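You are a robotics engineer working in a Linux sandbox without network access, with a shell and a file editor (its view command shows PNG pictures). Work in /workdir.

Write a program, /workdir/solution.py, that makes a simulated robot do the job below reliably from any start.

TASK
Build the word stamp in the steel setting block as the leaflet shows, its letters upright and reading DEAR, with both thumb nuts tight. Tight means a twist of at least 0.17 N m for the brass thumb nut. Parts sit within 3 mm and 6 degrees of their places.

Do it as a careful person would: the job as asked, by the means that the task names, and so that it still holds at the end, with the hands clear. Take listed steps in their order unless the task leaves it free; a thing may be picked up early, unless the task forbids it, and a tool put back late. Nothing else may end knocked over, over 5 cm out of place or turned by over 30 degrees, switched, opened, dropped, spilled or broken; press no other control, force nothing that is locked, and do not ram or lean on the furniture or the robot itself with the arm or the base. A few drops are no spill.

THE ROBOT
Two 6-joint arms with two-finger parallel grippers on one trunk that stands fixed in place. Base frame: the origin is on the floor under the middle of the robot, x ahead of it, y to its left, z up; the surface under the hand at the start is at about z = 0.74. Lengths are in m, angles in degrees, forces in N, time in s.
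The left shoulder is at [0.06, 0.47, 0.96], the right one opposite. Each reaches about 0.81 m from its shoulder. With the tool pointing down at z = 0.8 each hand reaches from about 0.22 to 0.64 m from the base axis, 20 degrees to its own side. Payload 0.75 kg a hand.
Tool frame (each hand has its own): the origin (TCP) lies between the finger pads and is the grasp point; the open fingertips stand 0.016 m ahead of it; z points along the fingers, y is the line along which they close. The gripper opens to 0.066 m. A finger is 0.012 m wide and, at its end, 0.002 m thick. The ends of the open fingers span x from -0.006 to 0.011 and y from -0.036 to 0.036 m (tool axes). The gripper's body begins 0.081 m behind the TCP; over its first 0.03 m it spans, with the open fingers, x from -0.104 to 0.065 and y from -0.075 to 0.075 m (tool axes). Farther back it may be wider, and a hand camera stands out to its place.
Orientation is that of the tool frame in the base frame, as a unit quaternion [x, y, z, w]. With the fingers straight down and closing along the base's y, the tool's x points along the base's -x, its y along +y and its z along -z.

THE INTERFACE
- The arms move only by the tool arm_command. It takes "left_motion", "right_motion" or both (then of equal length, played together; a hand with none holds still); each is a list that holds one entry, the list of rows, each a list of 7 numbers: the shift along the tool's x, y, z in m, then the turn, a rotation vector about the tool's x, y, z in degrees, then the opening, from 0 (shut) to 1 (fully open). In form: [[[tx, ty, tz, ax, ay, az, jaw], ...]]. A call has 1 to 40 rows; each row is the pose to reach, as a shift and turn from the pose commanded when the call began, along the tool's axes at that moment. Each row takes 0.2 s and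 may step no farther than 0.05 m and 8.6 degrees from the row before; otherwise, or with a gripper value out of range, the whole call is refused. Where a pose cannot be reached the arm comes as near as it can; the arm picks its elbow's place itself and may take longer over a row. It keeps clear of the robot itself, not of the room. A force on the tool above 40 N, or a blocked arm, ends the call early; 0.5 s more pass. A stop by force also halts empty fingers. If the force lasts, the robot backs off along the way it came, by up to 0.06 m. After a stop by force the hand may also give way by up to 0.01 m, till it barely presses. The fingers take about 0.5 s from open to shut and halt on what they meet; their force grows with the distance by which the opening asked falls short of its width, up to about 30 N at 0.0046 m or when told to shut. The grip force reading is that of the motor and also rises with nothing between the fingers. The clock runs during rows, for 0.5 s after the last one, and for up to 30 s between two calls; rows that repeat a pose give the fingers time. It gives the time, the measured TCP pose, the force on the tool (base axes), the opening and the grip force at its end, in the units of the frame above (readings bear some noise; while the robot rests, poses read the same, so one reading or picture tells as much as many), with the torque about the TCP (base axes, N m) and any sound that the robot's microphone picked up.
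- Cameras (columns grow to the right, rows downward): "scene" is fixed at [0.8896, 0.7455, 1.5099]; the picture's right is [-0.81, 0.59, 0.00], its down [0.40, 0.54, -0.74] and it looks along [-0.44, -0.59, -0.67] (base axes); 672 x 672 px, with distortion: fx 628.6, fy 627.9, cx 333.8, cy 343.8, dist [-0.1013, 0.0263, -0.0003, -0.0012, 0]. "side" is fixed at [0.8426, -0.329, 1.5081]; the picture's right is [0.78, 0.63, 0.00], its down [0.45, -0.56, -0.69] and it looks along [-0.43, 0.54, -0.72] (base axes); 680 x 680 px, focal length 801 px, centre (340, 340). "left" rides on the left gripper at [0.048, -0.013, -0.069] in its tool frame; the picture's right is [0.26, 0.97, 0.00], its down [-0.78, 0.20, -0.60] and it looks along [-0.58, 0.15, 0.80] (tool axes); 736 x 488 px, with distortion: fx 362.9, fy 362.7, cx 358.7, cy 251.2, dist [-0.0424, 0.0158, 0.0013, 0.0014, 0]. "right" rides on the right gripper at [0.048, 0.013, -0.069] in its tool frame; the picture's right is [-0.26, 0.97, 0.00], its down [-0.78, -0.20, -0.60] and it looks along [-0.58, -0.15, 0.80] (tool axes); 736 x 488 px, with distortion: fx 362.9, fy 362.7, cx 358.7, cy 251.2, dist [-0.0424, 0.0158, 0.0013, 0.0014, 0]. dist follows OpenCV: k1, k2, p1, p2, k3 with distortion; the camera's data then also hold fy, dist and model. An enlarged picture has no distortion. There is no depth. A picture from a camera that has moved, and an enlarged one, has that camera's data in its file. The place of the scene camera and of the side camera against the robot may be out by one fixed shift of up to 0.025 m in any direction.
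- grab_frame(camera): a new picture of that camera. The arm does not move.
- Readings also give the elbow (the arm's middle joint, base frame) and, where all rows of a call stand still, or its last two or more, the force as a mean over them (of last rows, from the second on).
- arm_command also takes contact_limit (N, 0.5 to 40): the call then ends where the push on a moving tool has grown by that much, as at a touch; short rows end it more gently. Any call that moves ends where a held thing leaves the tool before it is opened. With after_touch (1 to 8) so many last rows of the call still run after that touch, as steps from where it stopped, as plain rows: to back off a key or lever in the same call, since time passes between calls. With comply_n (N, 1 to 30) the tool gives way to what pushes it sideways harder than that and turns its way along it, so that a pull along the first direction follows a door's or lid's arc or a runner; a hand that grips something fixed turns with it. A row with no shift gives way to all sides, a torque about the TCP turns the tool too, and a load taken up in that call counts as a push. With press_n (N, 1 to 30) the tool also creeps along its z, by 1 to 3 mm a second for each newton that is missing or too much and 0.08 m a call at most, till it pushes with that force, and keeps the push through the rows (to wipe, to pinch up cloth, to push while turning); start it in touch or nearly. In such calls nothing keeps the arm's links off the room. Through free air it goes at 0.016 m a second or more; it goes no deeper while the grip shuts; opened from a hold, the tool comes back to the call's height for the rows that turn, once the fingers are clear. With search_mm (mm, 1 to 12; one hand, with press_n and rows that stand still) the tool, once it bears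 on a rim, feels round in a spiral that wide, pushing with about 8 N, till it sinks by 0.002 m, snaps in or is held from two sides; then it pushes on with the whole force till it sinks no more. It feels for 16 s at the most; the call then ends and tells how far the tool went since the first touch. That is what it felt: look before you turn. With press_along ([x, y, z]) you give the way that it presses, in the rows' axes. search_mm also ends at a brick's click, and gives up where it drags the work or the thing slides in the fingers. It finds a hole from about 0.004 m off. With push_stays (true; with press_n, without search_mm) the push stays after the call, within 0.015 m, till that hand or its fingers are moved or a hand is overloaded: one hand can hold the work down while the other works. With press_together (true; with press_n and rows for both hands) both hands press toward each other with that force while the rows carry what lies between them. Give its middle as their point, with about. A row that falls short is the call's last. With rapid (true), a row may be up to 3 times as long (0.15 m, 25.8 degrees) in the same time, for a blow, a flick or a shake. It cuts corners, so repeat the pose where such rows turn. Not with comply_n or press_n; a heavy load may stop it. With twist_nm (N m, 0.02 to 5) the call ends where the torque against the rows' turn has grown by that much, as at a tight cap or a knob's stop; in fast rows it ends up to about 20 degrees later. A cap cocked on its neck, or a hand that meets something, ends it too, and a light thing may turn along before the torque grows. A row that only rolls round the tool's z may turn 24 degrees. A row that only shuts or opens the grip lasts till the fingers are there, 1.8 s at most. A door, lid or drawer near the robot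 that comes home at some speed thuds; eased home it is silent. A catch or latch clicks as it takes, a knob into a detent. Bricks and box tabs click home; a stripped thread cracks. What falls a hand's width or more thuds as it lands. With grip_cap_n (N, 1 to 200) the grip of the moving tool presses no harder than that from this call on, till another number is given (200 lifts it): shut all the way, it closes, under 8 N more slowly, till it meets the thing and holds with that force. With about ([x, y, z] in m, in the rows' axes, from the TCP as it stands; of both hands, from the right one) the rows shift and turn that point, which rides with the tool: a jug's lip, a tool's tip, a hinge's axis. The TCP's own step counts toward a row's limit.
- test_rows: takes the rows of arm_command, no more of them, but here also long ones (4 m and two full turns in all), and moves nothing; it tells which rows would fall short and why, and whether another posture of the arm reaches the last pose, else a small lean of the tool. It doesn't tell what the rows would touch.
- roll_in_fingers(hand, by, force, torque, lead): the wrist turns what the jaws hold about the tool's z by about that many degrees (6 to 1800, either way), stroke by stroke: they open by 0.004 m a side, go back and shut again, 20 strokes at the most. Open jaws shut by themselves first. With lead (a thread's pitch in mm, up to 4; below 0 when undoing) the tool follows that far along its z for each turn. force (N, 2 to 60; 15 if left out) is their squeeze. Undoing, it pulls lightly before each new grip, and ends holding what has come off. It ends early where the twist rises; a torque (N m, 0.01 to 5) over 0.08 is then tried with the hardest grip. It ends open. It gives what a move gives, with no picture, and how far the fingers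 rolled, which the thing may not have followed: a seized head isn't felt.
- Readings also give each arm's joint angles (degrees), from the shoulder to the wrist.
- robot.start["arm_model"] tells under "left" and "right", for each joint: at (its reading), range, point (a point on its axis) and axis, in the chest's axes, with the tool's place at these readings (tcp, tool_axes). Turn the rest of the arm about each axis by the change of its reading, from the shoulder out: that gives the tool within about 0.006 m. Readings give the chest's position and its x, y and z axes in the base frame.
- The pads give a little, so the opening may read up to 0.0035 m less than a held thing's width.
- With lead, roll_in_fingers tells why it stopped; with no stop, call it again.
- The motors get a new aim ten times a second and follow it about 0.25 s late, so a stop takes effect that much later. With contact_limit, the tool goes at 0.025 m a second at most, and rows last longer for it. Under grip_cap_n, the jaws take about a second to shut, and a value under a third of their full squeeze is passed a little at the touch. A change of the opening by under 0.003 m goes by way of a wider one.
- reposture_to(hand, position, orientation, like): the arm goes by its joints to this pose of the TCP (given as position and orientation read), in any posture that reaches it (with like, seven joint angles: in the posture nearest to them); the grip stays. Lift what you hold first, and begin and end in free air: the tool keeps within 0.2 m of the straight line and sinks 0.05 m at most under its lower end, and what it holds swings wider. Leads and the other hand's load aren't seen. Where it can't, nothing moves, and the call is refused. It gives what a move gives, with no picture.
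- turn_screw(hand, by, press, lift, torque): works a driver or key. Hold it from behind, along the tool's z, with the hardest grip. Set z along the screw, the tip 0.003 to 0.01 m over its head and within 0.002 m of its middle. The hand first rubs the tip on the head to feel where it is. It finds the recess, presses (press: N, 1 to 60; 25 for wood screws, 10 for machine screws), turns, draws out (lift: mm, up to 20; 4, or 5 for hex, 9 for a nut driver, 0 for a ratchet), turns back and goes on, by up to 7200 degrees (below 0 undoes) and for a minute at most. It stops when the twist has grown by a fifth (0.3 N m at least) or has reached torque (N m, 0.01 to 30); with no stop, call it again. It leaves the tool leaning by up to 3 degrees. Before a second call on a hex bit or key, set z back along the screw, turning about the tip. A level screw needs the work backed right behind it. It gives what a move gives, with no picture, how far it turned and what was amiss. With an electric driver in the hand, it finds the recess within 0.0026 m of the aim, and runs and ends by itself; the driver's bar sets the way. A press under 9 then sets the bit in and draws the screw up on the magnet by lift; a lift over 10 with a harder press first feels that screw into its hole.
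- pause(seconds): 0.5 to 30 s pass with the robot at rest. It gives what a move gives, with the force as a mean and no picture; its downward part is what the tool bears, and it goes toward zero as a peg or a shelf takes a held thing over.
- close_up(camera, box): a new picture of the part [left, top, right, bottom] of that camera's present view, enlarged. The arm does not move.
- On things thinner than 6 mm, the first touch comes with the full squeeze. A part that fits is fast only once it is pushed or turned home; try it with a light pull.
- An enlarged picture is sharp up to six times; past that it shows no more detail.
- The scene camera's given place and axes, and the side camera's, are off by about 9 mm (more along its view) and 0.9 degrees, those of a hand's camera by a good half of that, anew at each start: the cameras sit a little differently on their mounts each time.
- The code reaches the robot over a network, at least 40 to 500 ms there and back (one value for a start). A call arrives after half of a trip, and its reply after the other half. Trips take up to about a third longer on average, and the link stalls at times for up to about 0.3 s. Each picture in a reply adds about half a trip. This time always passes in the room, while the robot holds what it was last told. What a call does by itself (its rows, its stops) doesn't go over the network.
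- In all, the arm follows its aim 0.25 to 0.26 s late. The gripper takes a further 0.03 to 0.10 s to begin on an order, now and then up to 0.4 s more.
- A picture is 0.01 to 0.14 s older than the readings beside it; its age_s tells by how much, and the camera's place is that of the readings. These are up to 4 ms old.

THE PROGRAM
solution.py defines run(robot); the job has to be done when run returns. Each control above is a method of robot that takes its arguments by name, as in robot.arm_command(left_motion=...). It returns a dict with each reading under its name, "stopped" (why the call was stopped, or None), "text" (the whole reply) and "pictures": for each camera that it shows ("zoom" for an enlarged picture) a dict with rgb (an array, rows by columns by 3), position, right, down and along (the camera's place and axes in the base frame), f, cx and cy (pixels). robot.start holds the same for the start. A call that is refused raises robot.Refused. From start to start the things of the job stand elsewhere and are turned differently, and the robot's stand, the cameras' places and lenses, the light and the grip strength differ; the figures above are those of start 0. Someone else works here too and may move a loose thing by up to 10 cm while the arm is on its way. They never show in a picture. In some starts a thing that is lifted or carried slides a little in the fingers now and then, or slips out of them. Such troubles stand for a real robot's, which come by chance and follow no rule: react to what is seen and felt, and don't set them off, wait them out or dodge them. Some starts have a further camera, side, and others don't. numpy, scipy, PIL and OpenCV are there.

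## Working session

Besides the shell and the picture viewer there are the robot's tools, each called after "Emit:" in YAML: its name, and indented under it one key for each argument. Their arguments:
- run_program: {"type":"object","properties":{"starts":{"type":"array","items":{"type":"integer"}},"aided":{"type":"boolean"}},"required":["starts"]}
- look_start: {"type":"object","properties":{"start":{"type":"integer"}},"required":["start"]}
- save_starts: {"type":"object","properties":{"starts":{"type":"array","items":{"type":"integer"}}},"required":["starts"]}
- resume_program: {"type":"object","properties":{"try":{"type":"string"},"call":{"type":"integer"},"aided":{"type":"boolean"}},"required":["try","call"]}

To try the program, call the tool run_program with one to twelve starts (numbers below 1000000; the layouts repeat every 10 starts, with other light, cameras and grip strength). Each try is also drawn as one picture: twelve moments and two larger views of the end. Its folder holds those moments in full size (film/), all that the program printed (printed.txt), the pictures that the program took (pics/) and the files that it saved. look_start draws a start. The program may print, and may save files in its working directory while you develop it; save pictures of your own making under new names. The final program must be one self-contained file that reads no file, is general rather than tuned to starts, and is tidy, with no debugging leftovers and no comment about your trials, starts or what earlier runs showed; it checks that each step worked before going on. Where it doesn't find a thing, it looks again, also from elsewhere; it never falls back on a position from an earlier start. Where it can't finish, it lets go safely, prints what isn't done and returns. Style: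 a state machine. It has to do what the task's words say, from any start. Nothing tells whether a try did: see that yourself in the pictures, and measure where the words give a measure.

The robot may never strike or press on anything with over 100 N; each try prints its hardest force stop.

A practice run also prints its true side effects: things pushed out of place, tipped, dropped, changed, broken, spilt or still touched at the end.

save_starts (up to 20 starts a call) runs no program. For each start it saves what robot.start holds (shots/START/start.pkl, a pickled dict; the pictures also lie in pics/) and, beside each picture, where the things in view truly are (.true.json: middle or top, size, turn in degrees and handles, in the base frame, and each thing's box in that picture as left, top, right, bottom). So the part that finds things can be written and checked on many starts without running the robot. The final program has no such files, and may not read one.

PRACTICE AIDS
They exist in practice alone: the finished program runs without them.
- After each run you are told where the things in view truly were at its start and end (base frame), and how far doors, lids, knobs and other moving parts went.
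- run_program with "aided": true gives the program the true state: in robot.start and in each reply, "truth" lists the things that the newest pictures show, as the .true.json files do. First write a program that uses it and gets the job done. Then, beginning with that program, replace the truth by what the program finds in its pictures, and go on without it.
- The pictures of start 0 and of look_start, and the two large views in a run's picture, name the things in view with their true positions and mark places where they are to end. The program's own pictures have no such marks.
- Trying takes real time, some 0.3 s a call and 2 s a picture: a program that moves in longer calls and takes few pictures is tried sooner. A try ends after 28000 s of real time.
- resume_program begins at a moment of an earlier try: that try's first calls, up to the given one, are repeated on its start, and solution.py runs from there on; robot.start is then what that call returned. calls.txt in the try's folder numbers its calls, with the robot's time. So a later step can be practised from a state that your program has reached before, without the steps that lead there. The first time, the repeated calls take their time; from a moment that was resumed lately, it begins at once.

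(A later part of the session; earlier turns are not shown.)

```bash
cd /workdir; wc runs/048_start189/calls.txt; cut -c1-200 runs/048_start189/calls.txt | head -8; ls runs/048_start189/pics/*.png | xargs -n1 basename | tr '\n' ' '; ls runs/048_start189/film
```

```text
  505  2020 11976 runs/048_start189/calls.txt
1 1.1 s reposture_to
2 2.4 s reposture_to
3 3.7 s reposture_to
4 5.8 s reposture_to
5 10.0 s arm_command
6 10.2 s grab_frame
7 22.2 s arm_command
8 22.4 s grab_frame
000_left.png 000_right.png 000_scene.png 000_side.png 007_left.png 010_left.png 013_left.png 017_right.png 021_right.png 024_right.png 029_left.png 032_left.png 035_left.png 038_left.png 041_left.png 043_left.png 055_left.png 058_left.png 080_left.png 084_left.png 086_left.png 097_left.png 100_left.png 124_left.png 127_left.png 129_left.png 140_left.png 153_left.png 155_left.png 164_left.png 167_left.png 190_left.png 192_left.png 194_left.png 201_left.png 204_left.png 227_left.png 229_left.png 231_left.png 244_left.png 248_left.png 270_left.png 272_left.png 274_left.png 281_left.png 283_left.png 287_left.png 289_left.png 296_left.png 299_left.png 324_left.png 326_left.png 328_left.png 334_left.png 346_left.png 348_left.png 356_left.png 360_left.png 378_left.png 381_left.png 383_left.png 388_left.png 392_left.png 395_left.png 398_left.png 401_left.png 415_left.png 419_left.png 422_left.png 435_left.png 440_left.png 443_left.png 456_left.png 461_left.png 466_left.png 472_left.png 479_left.png 485_left.png 491_left.png 499_left.png 501_left.png 507_left.png 510_left.png 512_left.png 514_left.png 524_left.png 527_left.png 547_left.png 554_left.png 556_left.png 558_left.png 00_0s.png
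01_54s.png
02_91s.png
03_133s.png
04_195s.png
05_276s.png
06_350s.png
07_489s.png
08_683s.png
09_859s.png
10_1019s.png
11_1132s.png
```

```bash
cd /workdir; cat tools/mont.py; P=runs/048_start189/pics; python tools/mont.py view/189a.png 4 0.55 $P/{334,346,348,356,360,378,381,383,388,392,395,398,401,415,419,422}_left.png; python tools/mont.py view/189b.png 4 0.55 $P/{435,440,443,456,461,466,472,479,485,491,499,501,507,510,512,514}_left.png; sed -n '280,505p' runs/048_start189/calls.txt | grep -v arm_command | tr '\n' ';'
```

```text
import sys, cv2, numpy as np
def mont(files, cols, out, scale=1.0):
    ims=[cv2.imread(f) if isinstance(f,str) else f for f in files]
    ims=[cv2.resize(i,None,fx=scale,fy=scale,interpolation=cv2.INTER_AREA if scale<1 else cv2.INTER_CUBIC) for i in ims]
    h=max(i.shape[0] for i in ims); w=max(i.shape[1] for i in ims)
    rows=(len(ims)+cols-1)//cols
    M=np.zeros((rows*h,cols*w,3),np.uint8)
    for k,i in enumerate(ims):
        M[(k//cols)*h:(k//cols)*h+i.shape[0],(k%cols)*w:(k%cols)*w+i.shape[1]]=i
    cv2.imwrite(out,M)
if __name__=='__main__':
    mont(sys.argv[4:],int(sys.argv[2]),sys.argv[1],float(sys.argv[3]))
280 578.1 s reposture_to;281 578.3 s grab_frame;283 584.5 s grab_frame;285 587.0 s grab_frame;291 598.3 s grab_frame;300 612.5 s reposture_to;302 619.6 s grab_frame;304 622.4 s grab_frame;312 639.4 s grab_frame;315 645.3 s grab_frame;332 673.7 s reposture_to;333 673.9 s grab_frame;335 683.3 s grab_frame;337 686.2 s grab_frame;342 699.8 s grab_frame;344 704.2 s reposture_to;346 712.9 s grab_frame;348 719.3 s grab_frame;351 733.4 s grab_frame;354 739.2 s grab_frame;367 788.9 s grab_frame;369 792.5 s reposture_to;371 797.9 s grab_frame;374 803.2 s grab_frame;386 851.5 s grab_frame;388 855.0 s reposture_to;390 858.9 s grab_frame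;393 864.5 s grab_frame;405 912.7 s grab_frame;407 916.3 s reposture_to;410 929.6 s grab_frame;413 934.8 s reposture_to;415 938.3 s grab_frame;419 945.8 s reposture_to;421 949.4 s grab_frame;425 956.9 s reposture_to;427 960.8 s grab_frame;431 968.1 s reposture_to;433 972.0 s grab_frame;437 979.3 s reposture_to;439 983.1 s grab_frame;445 992.4 s reposture_to;447 997.0 s grab_frame;449 999.9 s grab_frame;453 1006.8 s reposture_to;455 1010.9 s grab_frame;457 1018.8 s grab_frame;459 1029.6 s grab_frame;461 1032.3 s grab_frame;471 1052.2 s grab_frame;474 1057.7 s grab_frame;492 1087.3 s reposture_to;493 1087.5 s grab_frame;497 1093.8 s reposture_to;500 1105.5 s grab_frame;502 1115.8 s grab_frame;504 1124.1 s grab_frame;
```

View /workdir/view/189a.png

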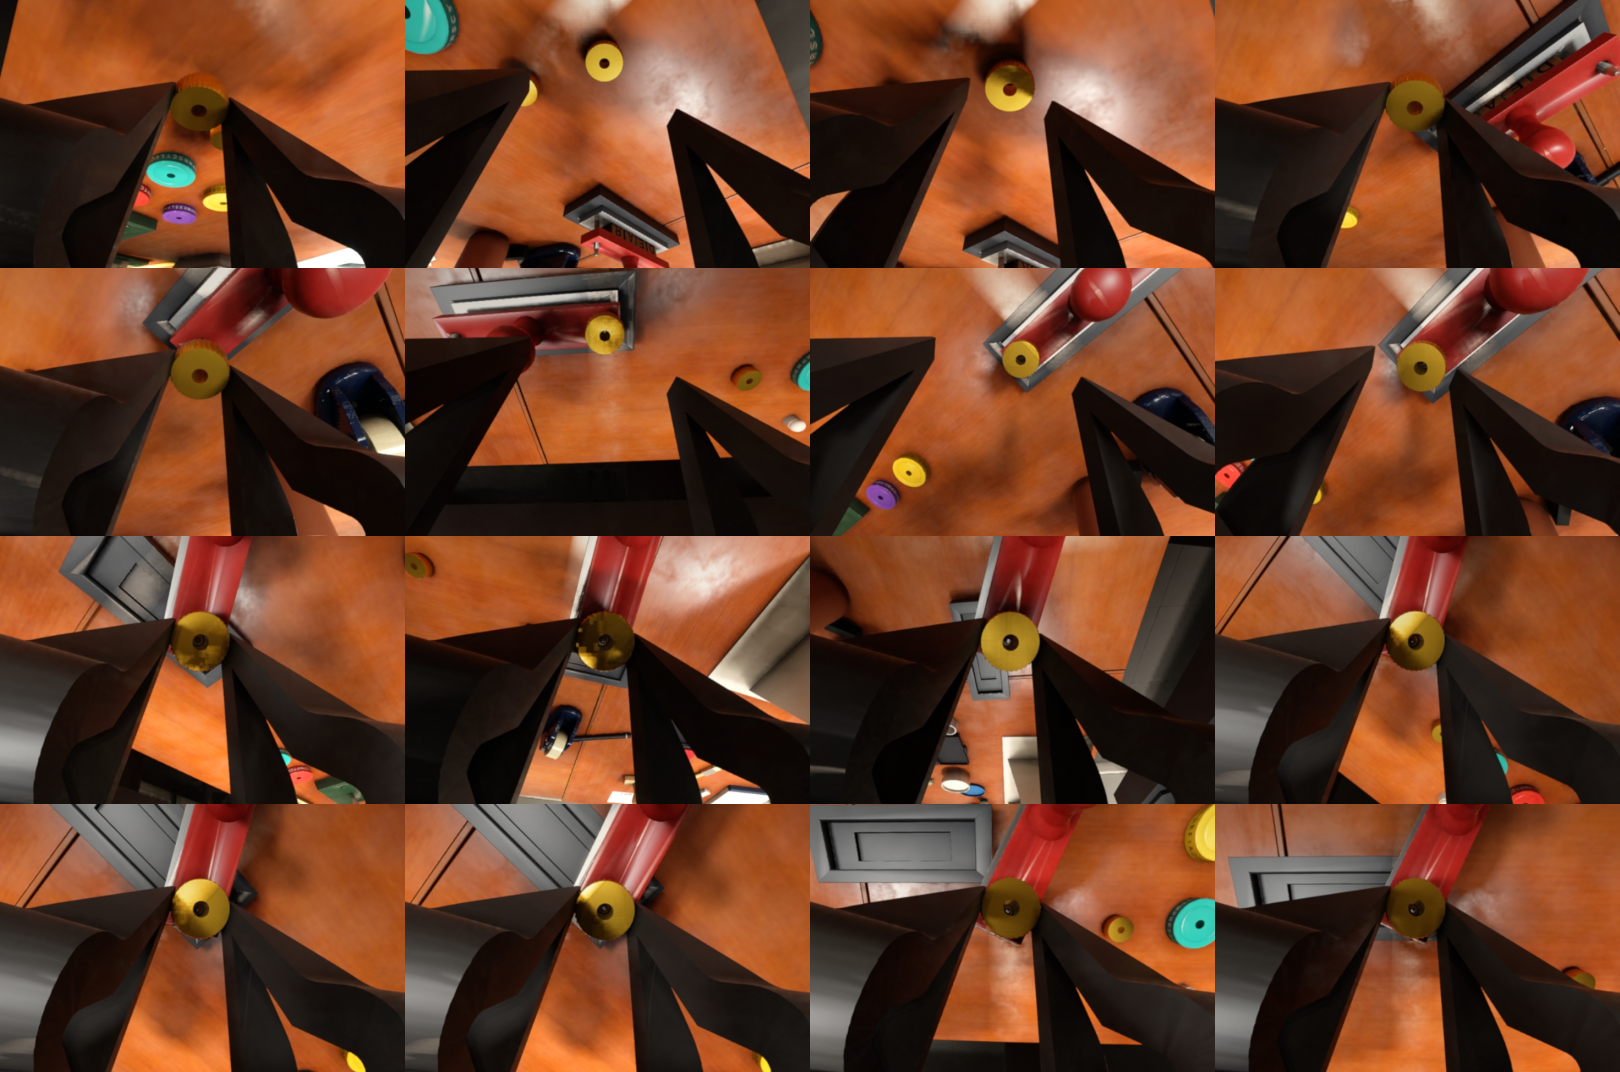

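View /workdir/view/189b.png

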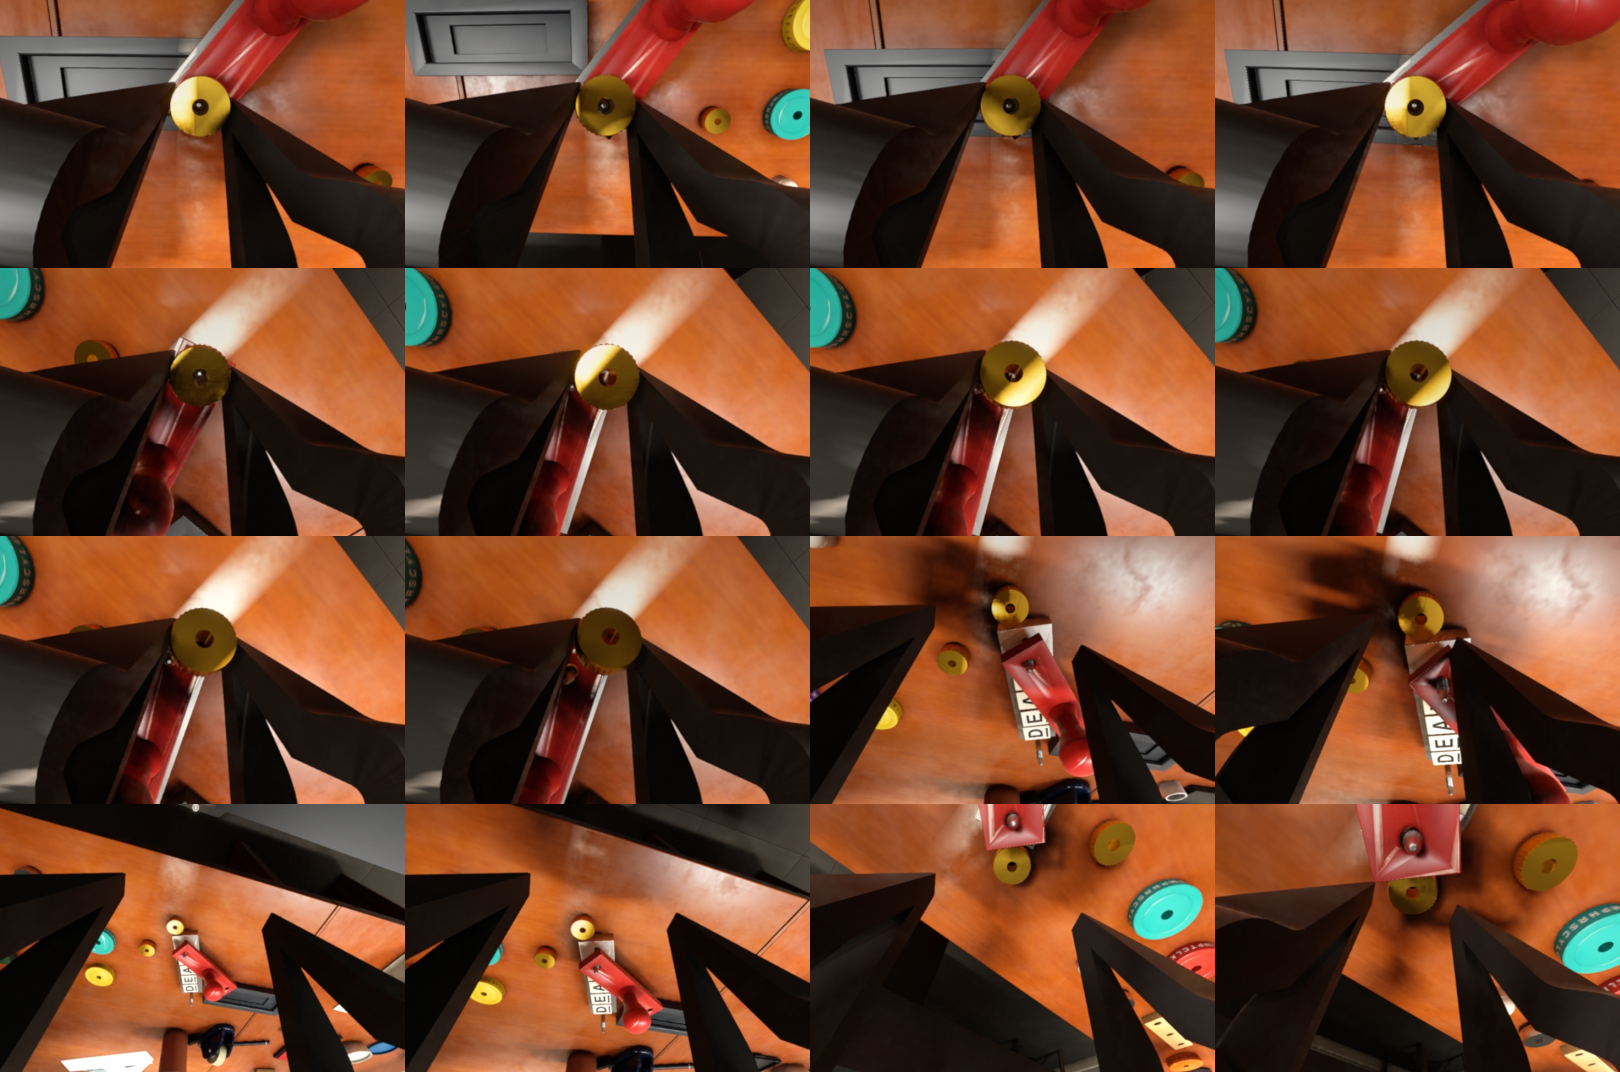

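```bash
cd /workdir; P=runs/048_start189/pics; python - <<'E'
import cv2,numpy as np
P='runs/048_start189/pics/'
a=cv2.imread(P+'378_left.png')[30:230,230:480]
b=cv2.imread(P+'381_left.png')[60:260,260:510]
c=cv2.imread(P+'383_left.png')[80:280,250:500]
d=cv2.imread(P+'360_left.png')[80:280,250:500]
M=np.vstack([np.hstack([a,b]),np.hstack([c,d])])
cv2.imwrite('view/189c.png',cv2.resize(M,None,fx=3,fy=3,interpolation=cv2.INTER_CUBIC))
E
cat $P/378_left.json; cat src/b_vision.py
```

```text
{"position": [0.4958, 0.1103, 0.9383], "right": [-0.0314, -0.9994, 0.0164], "down": [-0.8221, 0.0352, 0.5683], "along": [-0.5685, 0.0043, -0.8227], "f": 362.9, "cx": 358.7, "cy": 251.2, "fy": 362.7, "dist": [-0.0424, 0.0158, 0.0013, 0.0014, 0], "model": "radial", "age_s": 0.033}

# ---------------------------------------------------------------- pictures and edge fitting

class Picture:
    """One picture with its lens. Points are given in the camera's own frame."""

    def __init__(self, data):
        self.rgb = np.asarray(data['rgb'], np.float32)
        self.height, self.width = self.rgb.shape[:2]
        self.f = np.array([data['f'], data.get('fy', data['f'])], float)
        self.centre = np.array([data['cx'], data['cy']], float) - 0.5
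        self.dist = np.array(data.get('dist', np.zeros(5)), float)
        axes = np.array([data['right'], data['down'], data['along']], float).T
        self.given = pose(Rotation.from_matrix(axes).as_matrix(), data['position'])
        self.smooth = cv2.GaussianBlur(self.rgb, (0, 0), 0.6)

    def pixels(self, points):
        depth = np.maximum(points[..., 2], 1e-4)
        x, y = points[..., 0] / depth, points[..., 1] / depth
        k1, k2, p1, p2, k3 = self.dist.tolist()
        r2 = np.minimum(x * x + y * y, 2.5)
        gain = 1 + r2 * (k1 + r2 * (k2 + r2 * k3))
        u = x * gain + 2 * p1 * x * y + p2 * (r2 + 2 * x * x)
        v = y * gain + 2 * p2 * x * y + p1 * (r2 + 2 * y * y)
        return np.stack([u, v], axis=-1) * self.f + self.centre

    def inside(self, pixels, margin=3):
        u, v = pixels[..., 0], pixels[..., 1]
        return (u > margin) & (u < self.width - 1 - margin) & (v > margin) & (v < self.height - 1 - margin)

    def sample(self, pixels, image=None):
        grid = np.asarray(pixels, np.float32)
        flat = grid.reshape(grid.shape[0], -1, 2)
        image = self.smooth if image is None else image
        out = cv2.remap(image, flat, None, cv2.INTER_LINEAR, borderMode=cv2.BORDER_REPLICATE)
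        return out.reshape(grid.shape[:-1] + image.shape[2:])


def directions(image, blur):
    """For each pixel the direction of its edge as a doubled angle, of length 1 on a clear edge."""
    soft = cv2.GaussianBlur(image, (0, 0), max(0.6, blur / 2))
    add = np.ones((1, 3))
    gain = (max(1.0, blur / 1.5) / 4 / (25 + 0.12 * cv2.transform(soft, add))) ** 2
    gx, gy = cv2.Sobel(soft, -1, 1, 0), cv2.Sobel(soft, -1, 0, 1)
    xx, yy, xy = (cv2.transform(a * b, add) * gain for a, b in ((gx, gx), (gy, gy), (gx, gy)))
    total = xx + yy + 0.04
    return cv2.GaussianBlur(cv2.merge([(xx - yy) / total, 2 * xy / total]), (0, 0), blur)


def doubled(along):
    """The doubled angle of the normal to edges that run along these directions."""
    t = unit(along)
    return np.c_[t[:, 1] ** 2 - t[:, 0] ** 2, -2 * t[:, 0] * t[:, 1]]


def unhidden(points, bodies):
    """Which points (camera frame) are behind none of bodies: (solids, pose in the camera, margin)."""
    seen = points[:, 2] > 0.01
    for solids, place, margin in bodies:
        back = inv(place)
        local = apply(back, points)
        for solid in solids:
            seen &= ~solid.hides(back[:3, 3], local, margin)
    return seen


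class Edges:
    """The visible edge pieces of a shape at a guessed pose, and the steps in the picture near each."""

    def __init__(self, picture, shape, place, others, reach, piece_px=11):
        self.picture = picture
        eye = inv(place)[:3, 3]
        length = np.clip(piece_px * np.linalg.norm(eye - (0, 0, 0.015)) / picture.f[0], 1.5 * MM, 8 * MM)
        middles, spans = shape.pieces(eye, length)
        facing = unhidden(apply(place, middles), [(shape.solids, place, -0.3 * MM)])
        self.possible = facing.sum()
        ends = [apply(place, middles + k * spans) for k in (-1, 1)]
        first, last = picture.pixels(ends[0]), picture.pixels(ends[1])
        keep = picture.inside(first) & picture.inside(last) & (np.linalg.norm(last - first, axis=1) > 1.5)
        keep &= facing & unhidden(ends[0], others) & unhidden(ends[1], others)
        self.points = middles[keep]
        self.count, self.extent = len(self.points), len(self.points) * length
        if not self.count:
            return
        self.origin = picture.pixels(apply(place, self.points))
        self.half = half = (last - first)[keep] / 2
        self.normal = unit(half[:, ::-1] * (1, -1))
        self.offsets = np.arange(-reach, reach + 0.25, 0.5)
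        wide = np.arange(-reach - 1, reach + 1.25, 0.5)
        grid = (self.origin[:, None, None] + wide[None, :, None, None] * self.normal[:, None, None]
                + np.linspace(-1, 1, 7)[None, None, :, None] * half[:, None, None])
        profile = picture.sample(grid).mean(axis=2)
        step = np.linalg.norm(profile[:, 4:] - profile[:, :-4], axis=2)
        self.step = step / (25 + 0.35 * (profile[:, 4:] + profile[:, :-4]).mean(axis=2) / 2)
        middle, before, after = self.step[:, 1:-1], self.step[:, :-2], self.step[:, 2:]
        peak = (middle > before) & (middle >= after) & (middle > 0.08)
        self.strength = np.where(peak, middle / (middle + 0.35), 0)
        bend = np.minimum(before - 2 * middle + after, -1e-6)
        self.peaks = self.offsets[1:-1] + 0.5 * np.clip(0.5 * (before - after) / bend, -1, 1)

    def moved(self, points):
        """How far along their normals the pieces lie from where they were sought (camera frame)."""
        return ((self.picture.pixels(points) - self.origin) * self.normal).sum(axis=-1)

    def rates(self, place):
        """Pixels along the normals for each of the six small moves of the shape in its own frame."""
        now = self.moved(apply(place, self.points))
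        return np.stack([(self.moved(apply(place @ pose_of(d), self.points)) - now) / 1e-5
                         for d in np.eye(6) * 1e-5], axis=1), now

    def match(self, now, sigma):
        """For each piece the way to the likeliest step in the picture, and its weight."""
        gap = self.peaks - now[:, None]
        score = self.strength / (1 + (gap / sigma) ** 2) ** 2
        best = score.argmax(axis=1)
        rows = np.arange(self.count)
        return gap[rows, best], score[rows, best]


def hunt(picture, shape, place, cov, others):
    """The pose near place whose edges lie best on the picture's, from a cloud of tries that shrinks."""
    edges = Edges(picture, shape, place, others, 2, piece_px=9)
    if edges.count < 8:
        return place
    pick = np.linspace(0, edges.count - 1, min(edges.count, 140)).astype(int)
    points, normals, origin = edges.points[pick], doubled(edges.half[pick]), edges.origin[pick]
    root = np.linalg.cholesky(cov)
    levers = np.array([((d[:3] + np.cross(d[3:], points)) @ place[:3, :3].T).ravel() for d in np.eye(6)])

    def project(tries):
        moved = (tries @ root.T @ levers).reshape(len(tries), -1, 3) + apply(place, points)
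        return picture.pixels(moved.astype(np.float32))

    random = np.random.default_rng(0)
    tries = np.vstack([np.zeros(6), random.standard_normal((3000, 6)) * 1.3])
    scatter = np.sqrt(((project(tries[:100]) - origin) ** 2).sum(axis=2).mean())
    width = 1.3
    while scatter > 2.5:
        field = directions(picture.rgb, min(max(1.0, scatter / 6), 6.0))
        pixels = project(tries)
        found = picture.sample(pixels, field) * picture.inside(pixels)[..., None]
        score = found.reshape(len(tries), -1) @ normals.ravel() / len(points)
        best = tries[np.argsort(0.002 * (tries ** 2).sum(axis=1) - score)[:30]]
        scatter, width = scatter / 2.2, width / 2.2
        tries = np.vstack([best, np.repeat(best, 50, axis=0) + random.standard_normal((1500, 6)) * width])
    return place @ pose_of(root @ tries[0])


class Sight:
    """The pose of a shape in a picture, fitted to its edges from start under a prior (place, cov).

    extent is the length of its visible edges and score the share of them that were found; weakest is that share
    among the edges along it or among those across it, whichever is less. The picture alone asks for the move d
    from self.place that makes d'.info.d / 2 - pull.d smallest.
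    """

    def __init__(self, picture, shape, place, cov, start, others):
        self.place, self.score, self.weakest = start, 0.0, 0.0
        firmness = np.linalg.inv(cov)
        for reach, sigma in ((9, 3.5), (6, 2.0), (4, 1.0), (3, 0.8)):
            edges = Edges(picture, shape, self.place, others, reach)
            if edges.count < 8:
                return
            rates, now = edges.rates(self.place)
            off, move = step_of(inv(place) @ self.place), np.zeros(6)
            for _ in range(5):
                gap, weight = edges.match(now + rates @ move, sigma)
                self.info = rates.T @ (rates * weight[:, None]) * 3
                ask = rates.T @ (weight * gap) * 3 - firmness @ (off + move)
                move += np.linalg.solve(self.info + firmness, ask)
            self.place = self.place @ pose_of(move)
        self.pull = firmness @ (off + move)
        found, across = (np.abs(gap) < 1.2) & (weight > 0.1), unit(rates[:, :2]) ** 2
        self.score, self.extent = found.mean(), edges.extent
        self.weakest = ((found @ across + 3 * self.score) / (across.sum(axis=0) + 3)).min()


def level_grid(picture, table, xs, ys, level):
    """A grid at this level over the plane table: its points (camera frame), their pixels and which of them show."""
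    grid = apply(table, np.dstack([*np.meshgrid(xs, ys), np.full((len(ys), len(xs)), level)]))
    pixels = picture.pixels(grid)
    return grid, pixels, picture.inside(pixels) & (grid[..., 2] > 0.4 * np.linalg.norm(grid, axis=2))


def peaks(response, least, apart):
    """The rows and columns of the peaks over least, the highest first and so many cells apart."""
    while response.max() > least:
        row, column = np.unravel_index(response.argmax(), response.shape)
        yield row, column
        cv2.circle(response, (int(column), int(row)), int(apart), 0, -1)


def scan_edges(picture, look, table, bounds, others, keep):
    """Likely poses (camera frame) of a part that stands on the plane table, within bounds of it.

    The picture is laid flat at the height of the part's face, and the face's edges are tried there.
    """
    grain = look.grain * MM
    middles, spans = look.shape.pieces(UP, grain)
    flat = (np.abs(middles[:, 2] - look.face * MM) < 1.5 * MM) & (spans[:, 2] == 0)
    middles, spans = middles[flat, :2] / grain, spans[flat, :2]
    half = int(np.linalg.norm(middles, axis=1).max()) + 2
    xs, ys = (np.arange(low - half * grain, high + half * grain, grain) for low, high in bounds)
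    grid, pixels, seen = level_grid(picture, table, xs, ys, look.face * MM)
    sparse = grid[::4, ::4]
    free = unhidden(sparse.reshape(-1, 3), others).reshape(sparse.shape[:2]).astype(np.uint8)
    seen &= cv2.resize(cv2.erode(free, None), None, fx=4, fy=4)[:len(ys), :len(xs)] > 0
    if not seen.any():
        return []
    rows, columns = np.nonzero(seen)
    top, left = max(rows.min() - 2 * half, 0), max(columns.min() - 2 * half, 0)
    crop = np.s_[top:rows.max() + 2 * half + 1, left:columns.max() + 2 * half + 1]
    shrink = grain * picture.f[0] / np.median(np.linalg.norm(grid[seen], axis=1))
    source = cv2.GaussianBlur(picture.rgb, (0, 0), max(0.3, 0.4 * shrink))
    field = directions(picture.sample(pixels[crop], source), 0.8) * seen[crop][..., None]
    best = best_yaw = None
    for yaw in look.yaws:
        rot = turn('z', yaw)[:2, :2]
        cells = np.rint(middles @ rot.T).astype(int) + half
        stencil = np.zeros((2 * half + 1, 2 * half + 1, 2), np.float32)
        np.add.at(stencil, (cells[:, 1], cells[:, 0]), doubled(spans @ rot.T))
        response = cv2.matchTemplate(field, stencil, cv2.TM_CCORR) / len(cells)
        if best is None:
            best, best_yaw = response, np.zeros(response.shape)
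        best_yaw[response > best] = yaw
        best = np.maximum(best, response)
    return [table @ shift(xs[left + column + half], ys[top + row + half]) @ turn('z', best_yaw[row, column])
            for row, column in itertools.islice(peaks(best, look.faintest, look.apart / grain), keep)]


def scan_colours(picture, look, table, bounds, others, keep):
    """Likely poses of a toppled part, which has no level face: all its turns, at patches of its colour and size."""
    cell, middle = 2 * MM, look.spots.mean(axis=0)
    xs, ys = (np.arange(low - look.size / 2, high + look.size / 2, cell) for low, high in bounds)
    grid, pixels, seen = level_grid(picture, table, xs, ys, middle[2])
    seen &= look.hue(picture.sample(pixels))
    seen[seen] = unhidden(grid[seen], others)
    narrow, wide = (cv2.GaussianBlur(np.float32(seen), (0, 0), share * look.size / cell) for share in (0.2, 0.6))
    return [table @ shift(xs[column], ys[row]) @ turn('z', yaw) @ shift(*-middle[:2])
            for row, column in itertools.islice(peaks(narrow - wide, look.faintest, look.size / cell), 2 * keep)
            for yaw in look.yaws]
```

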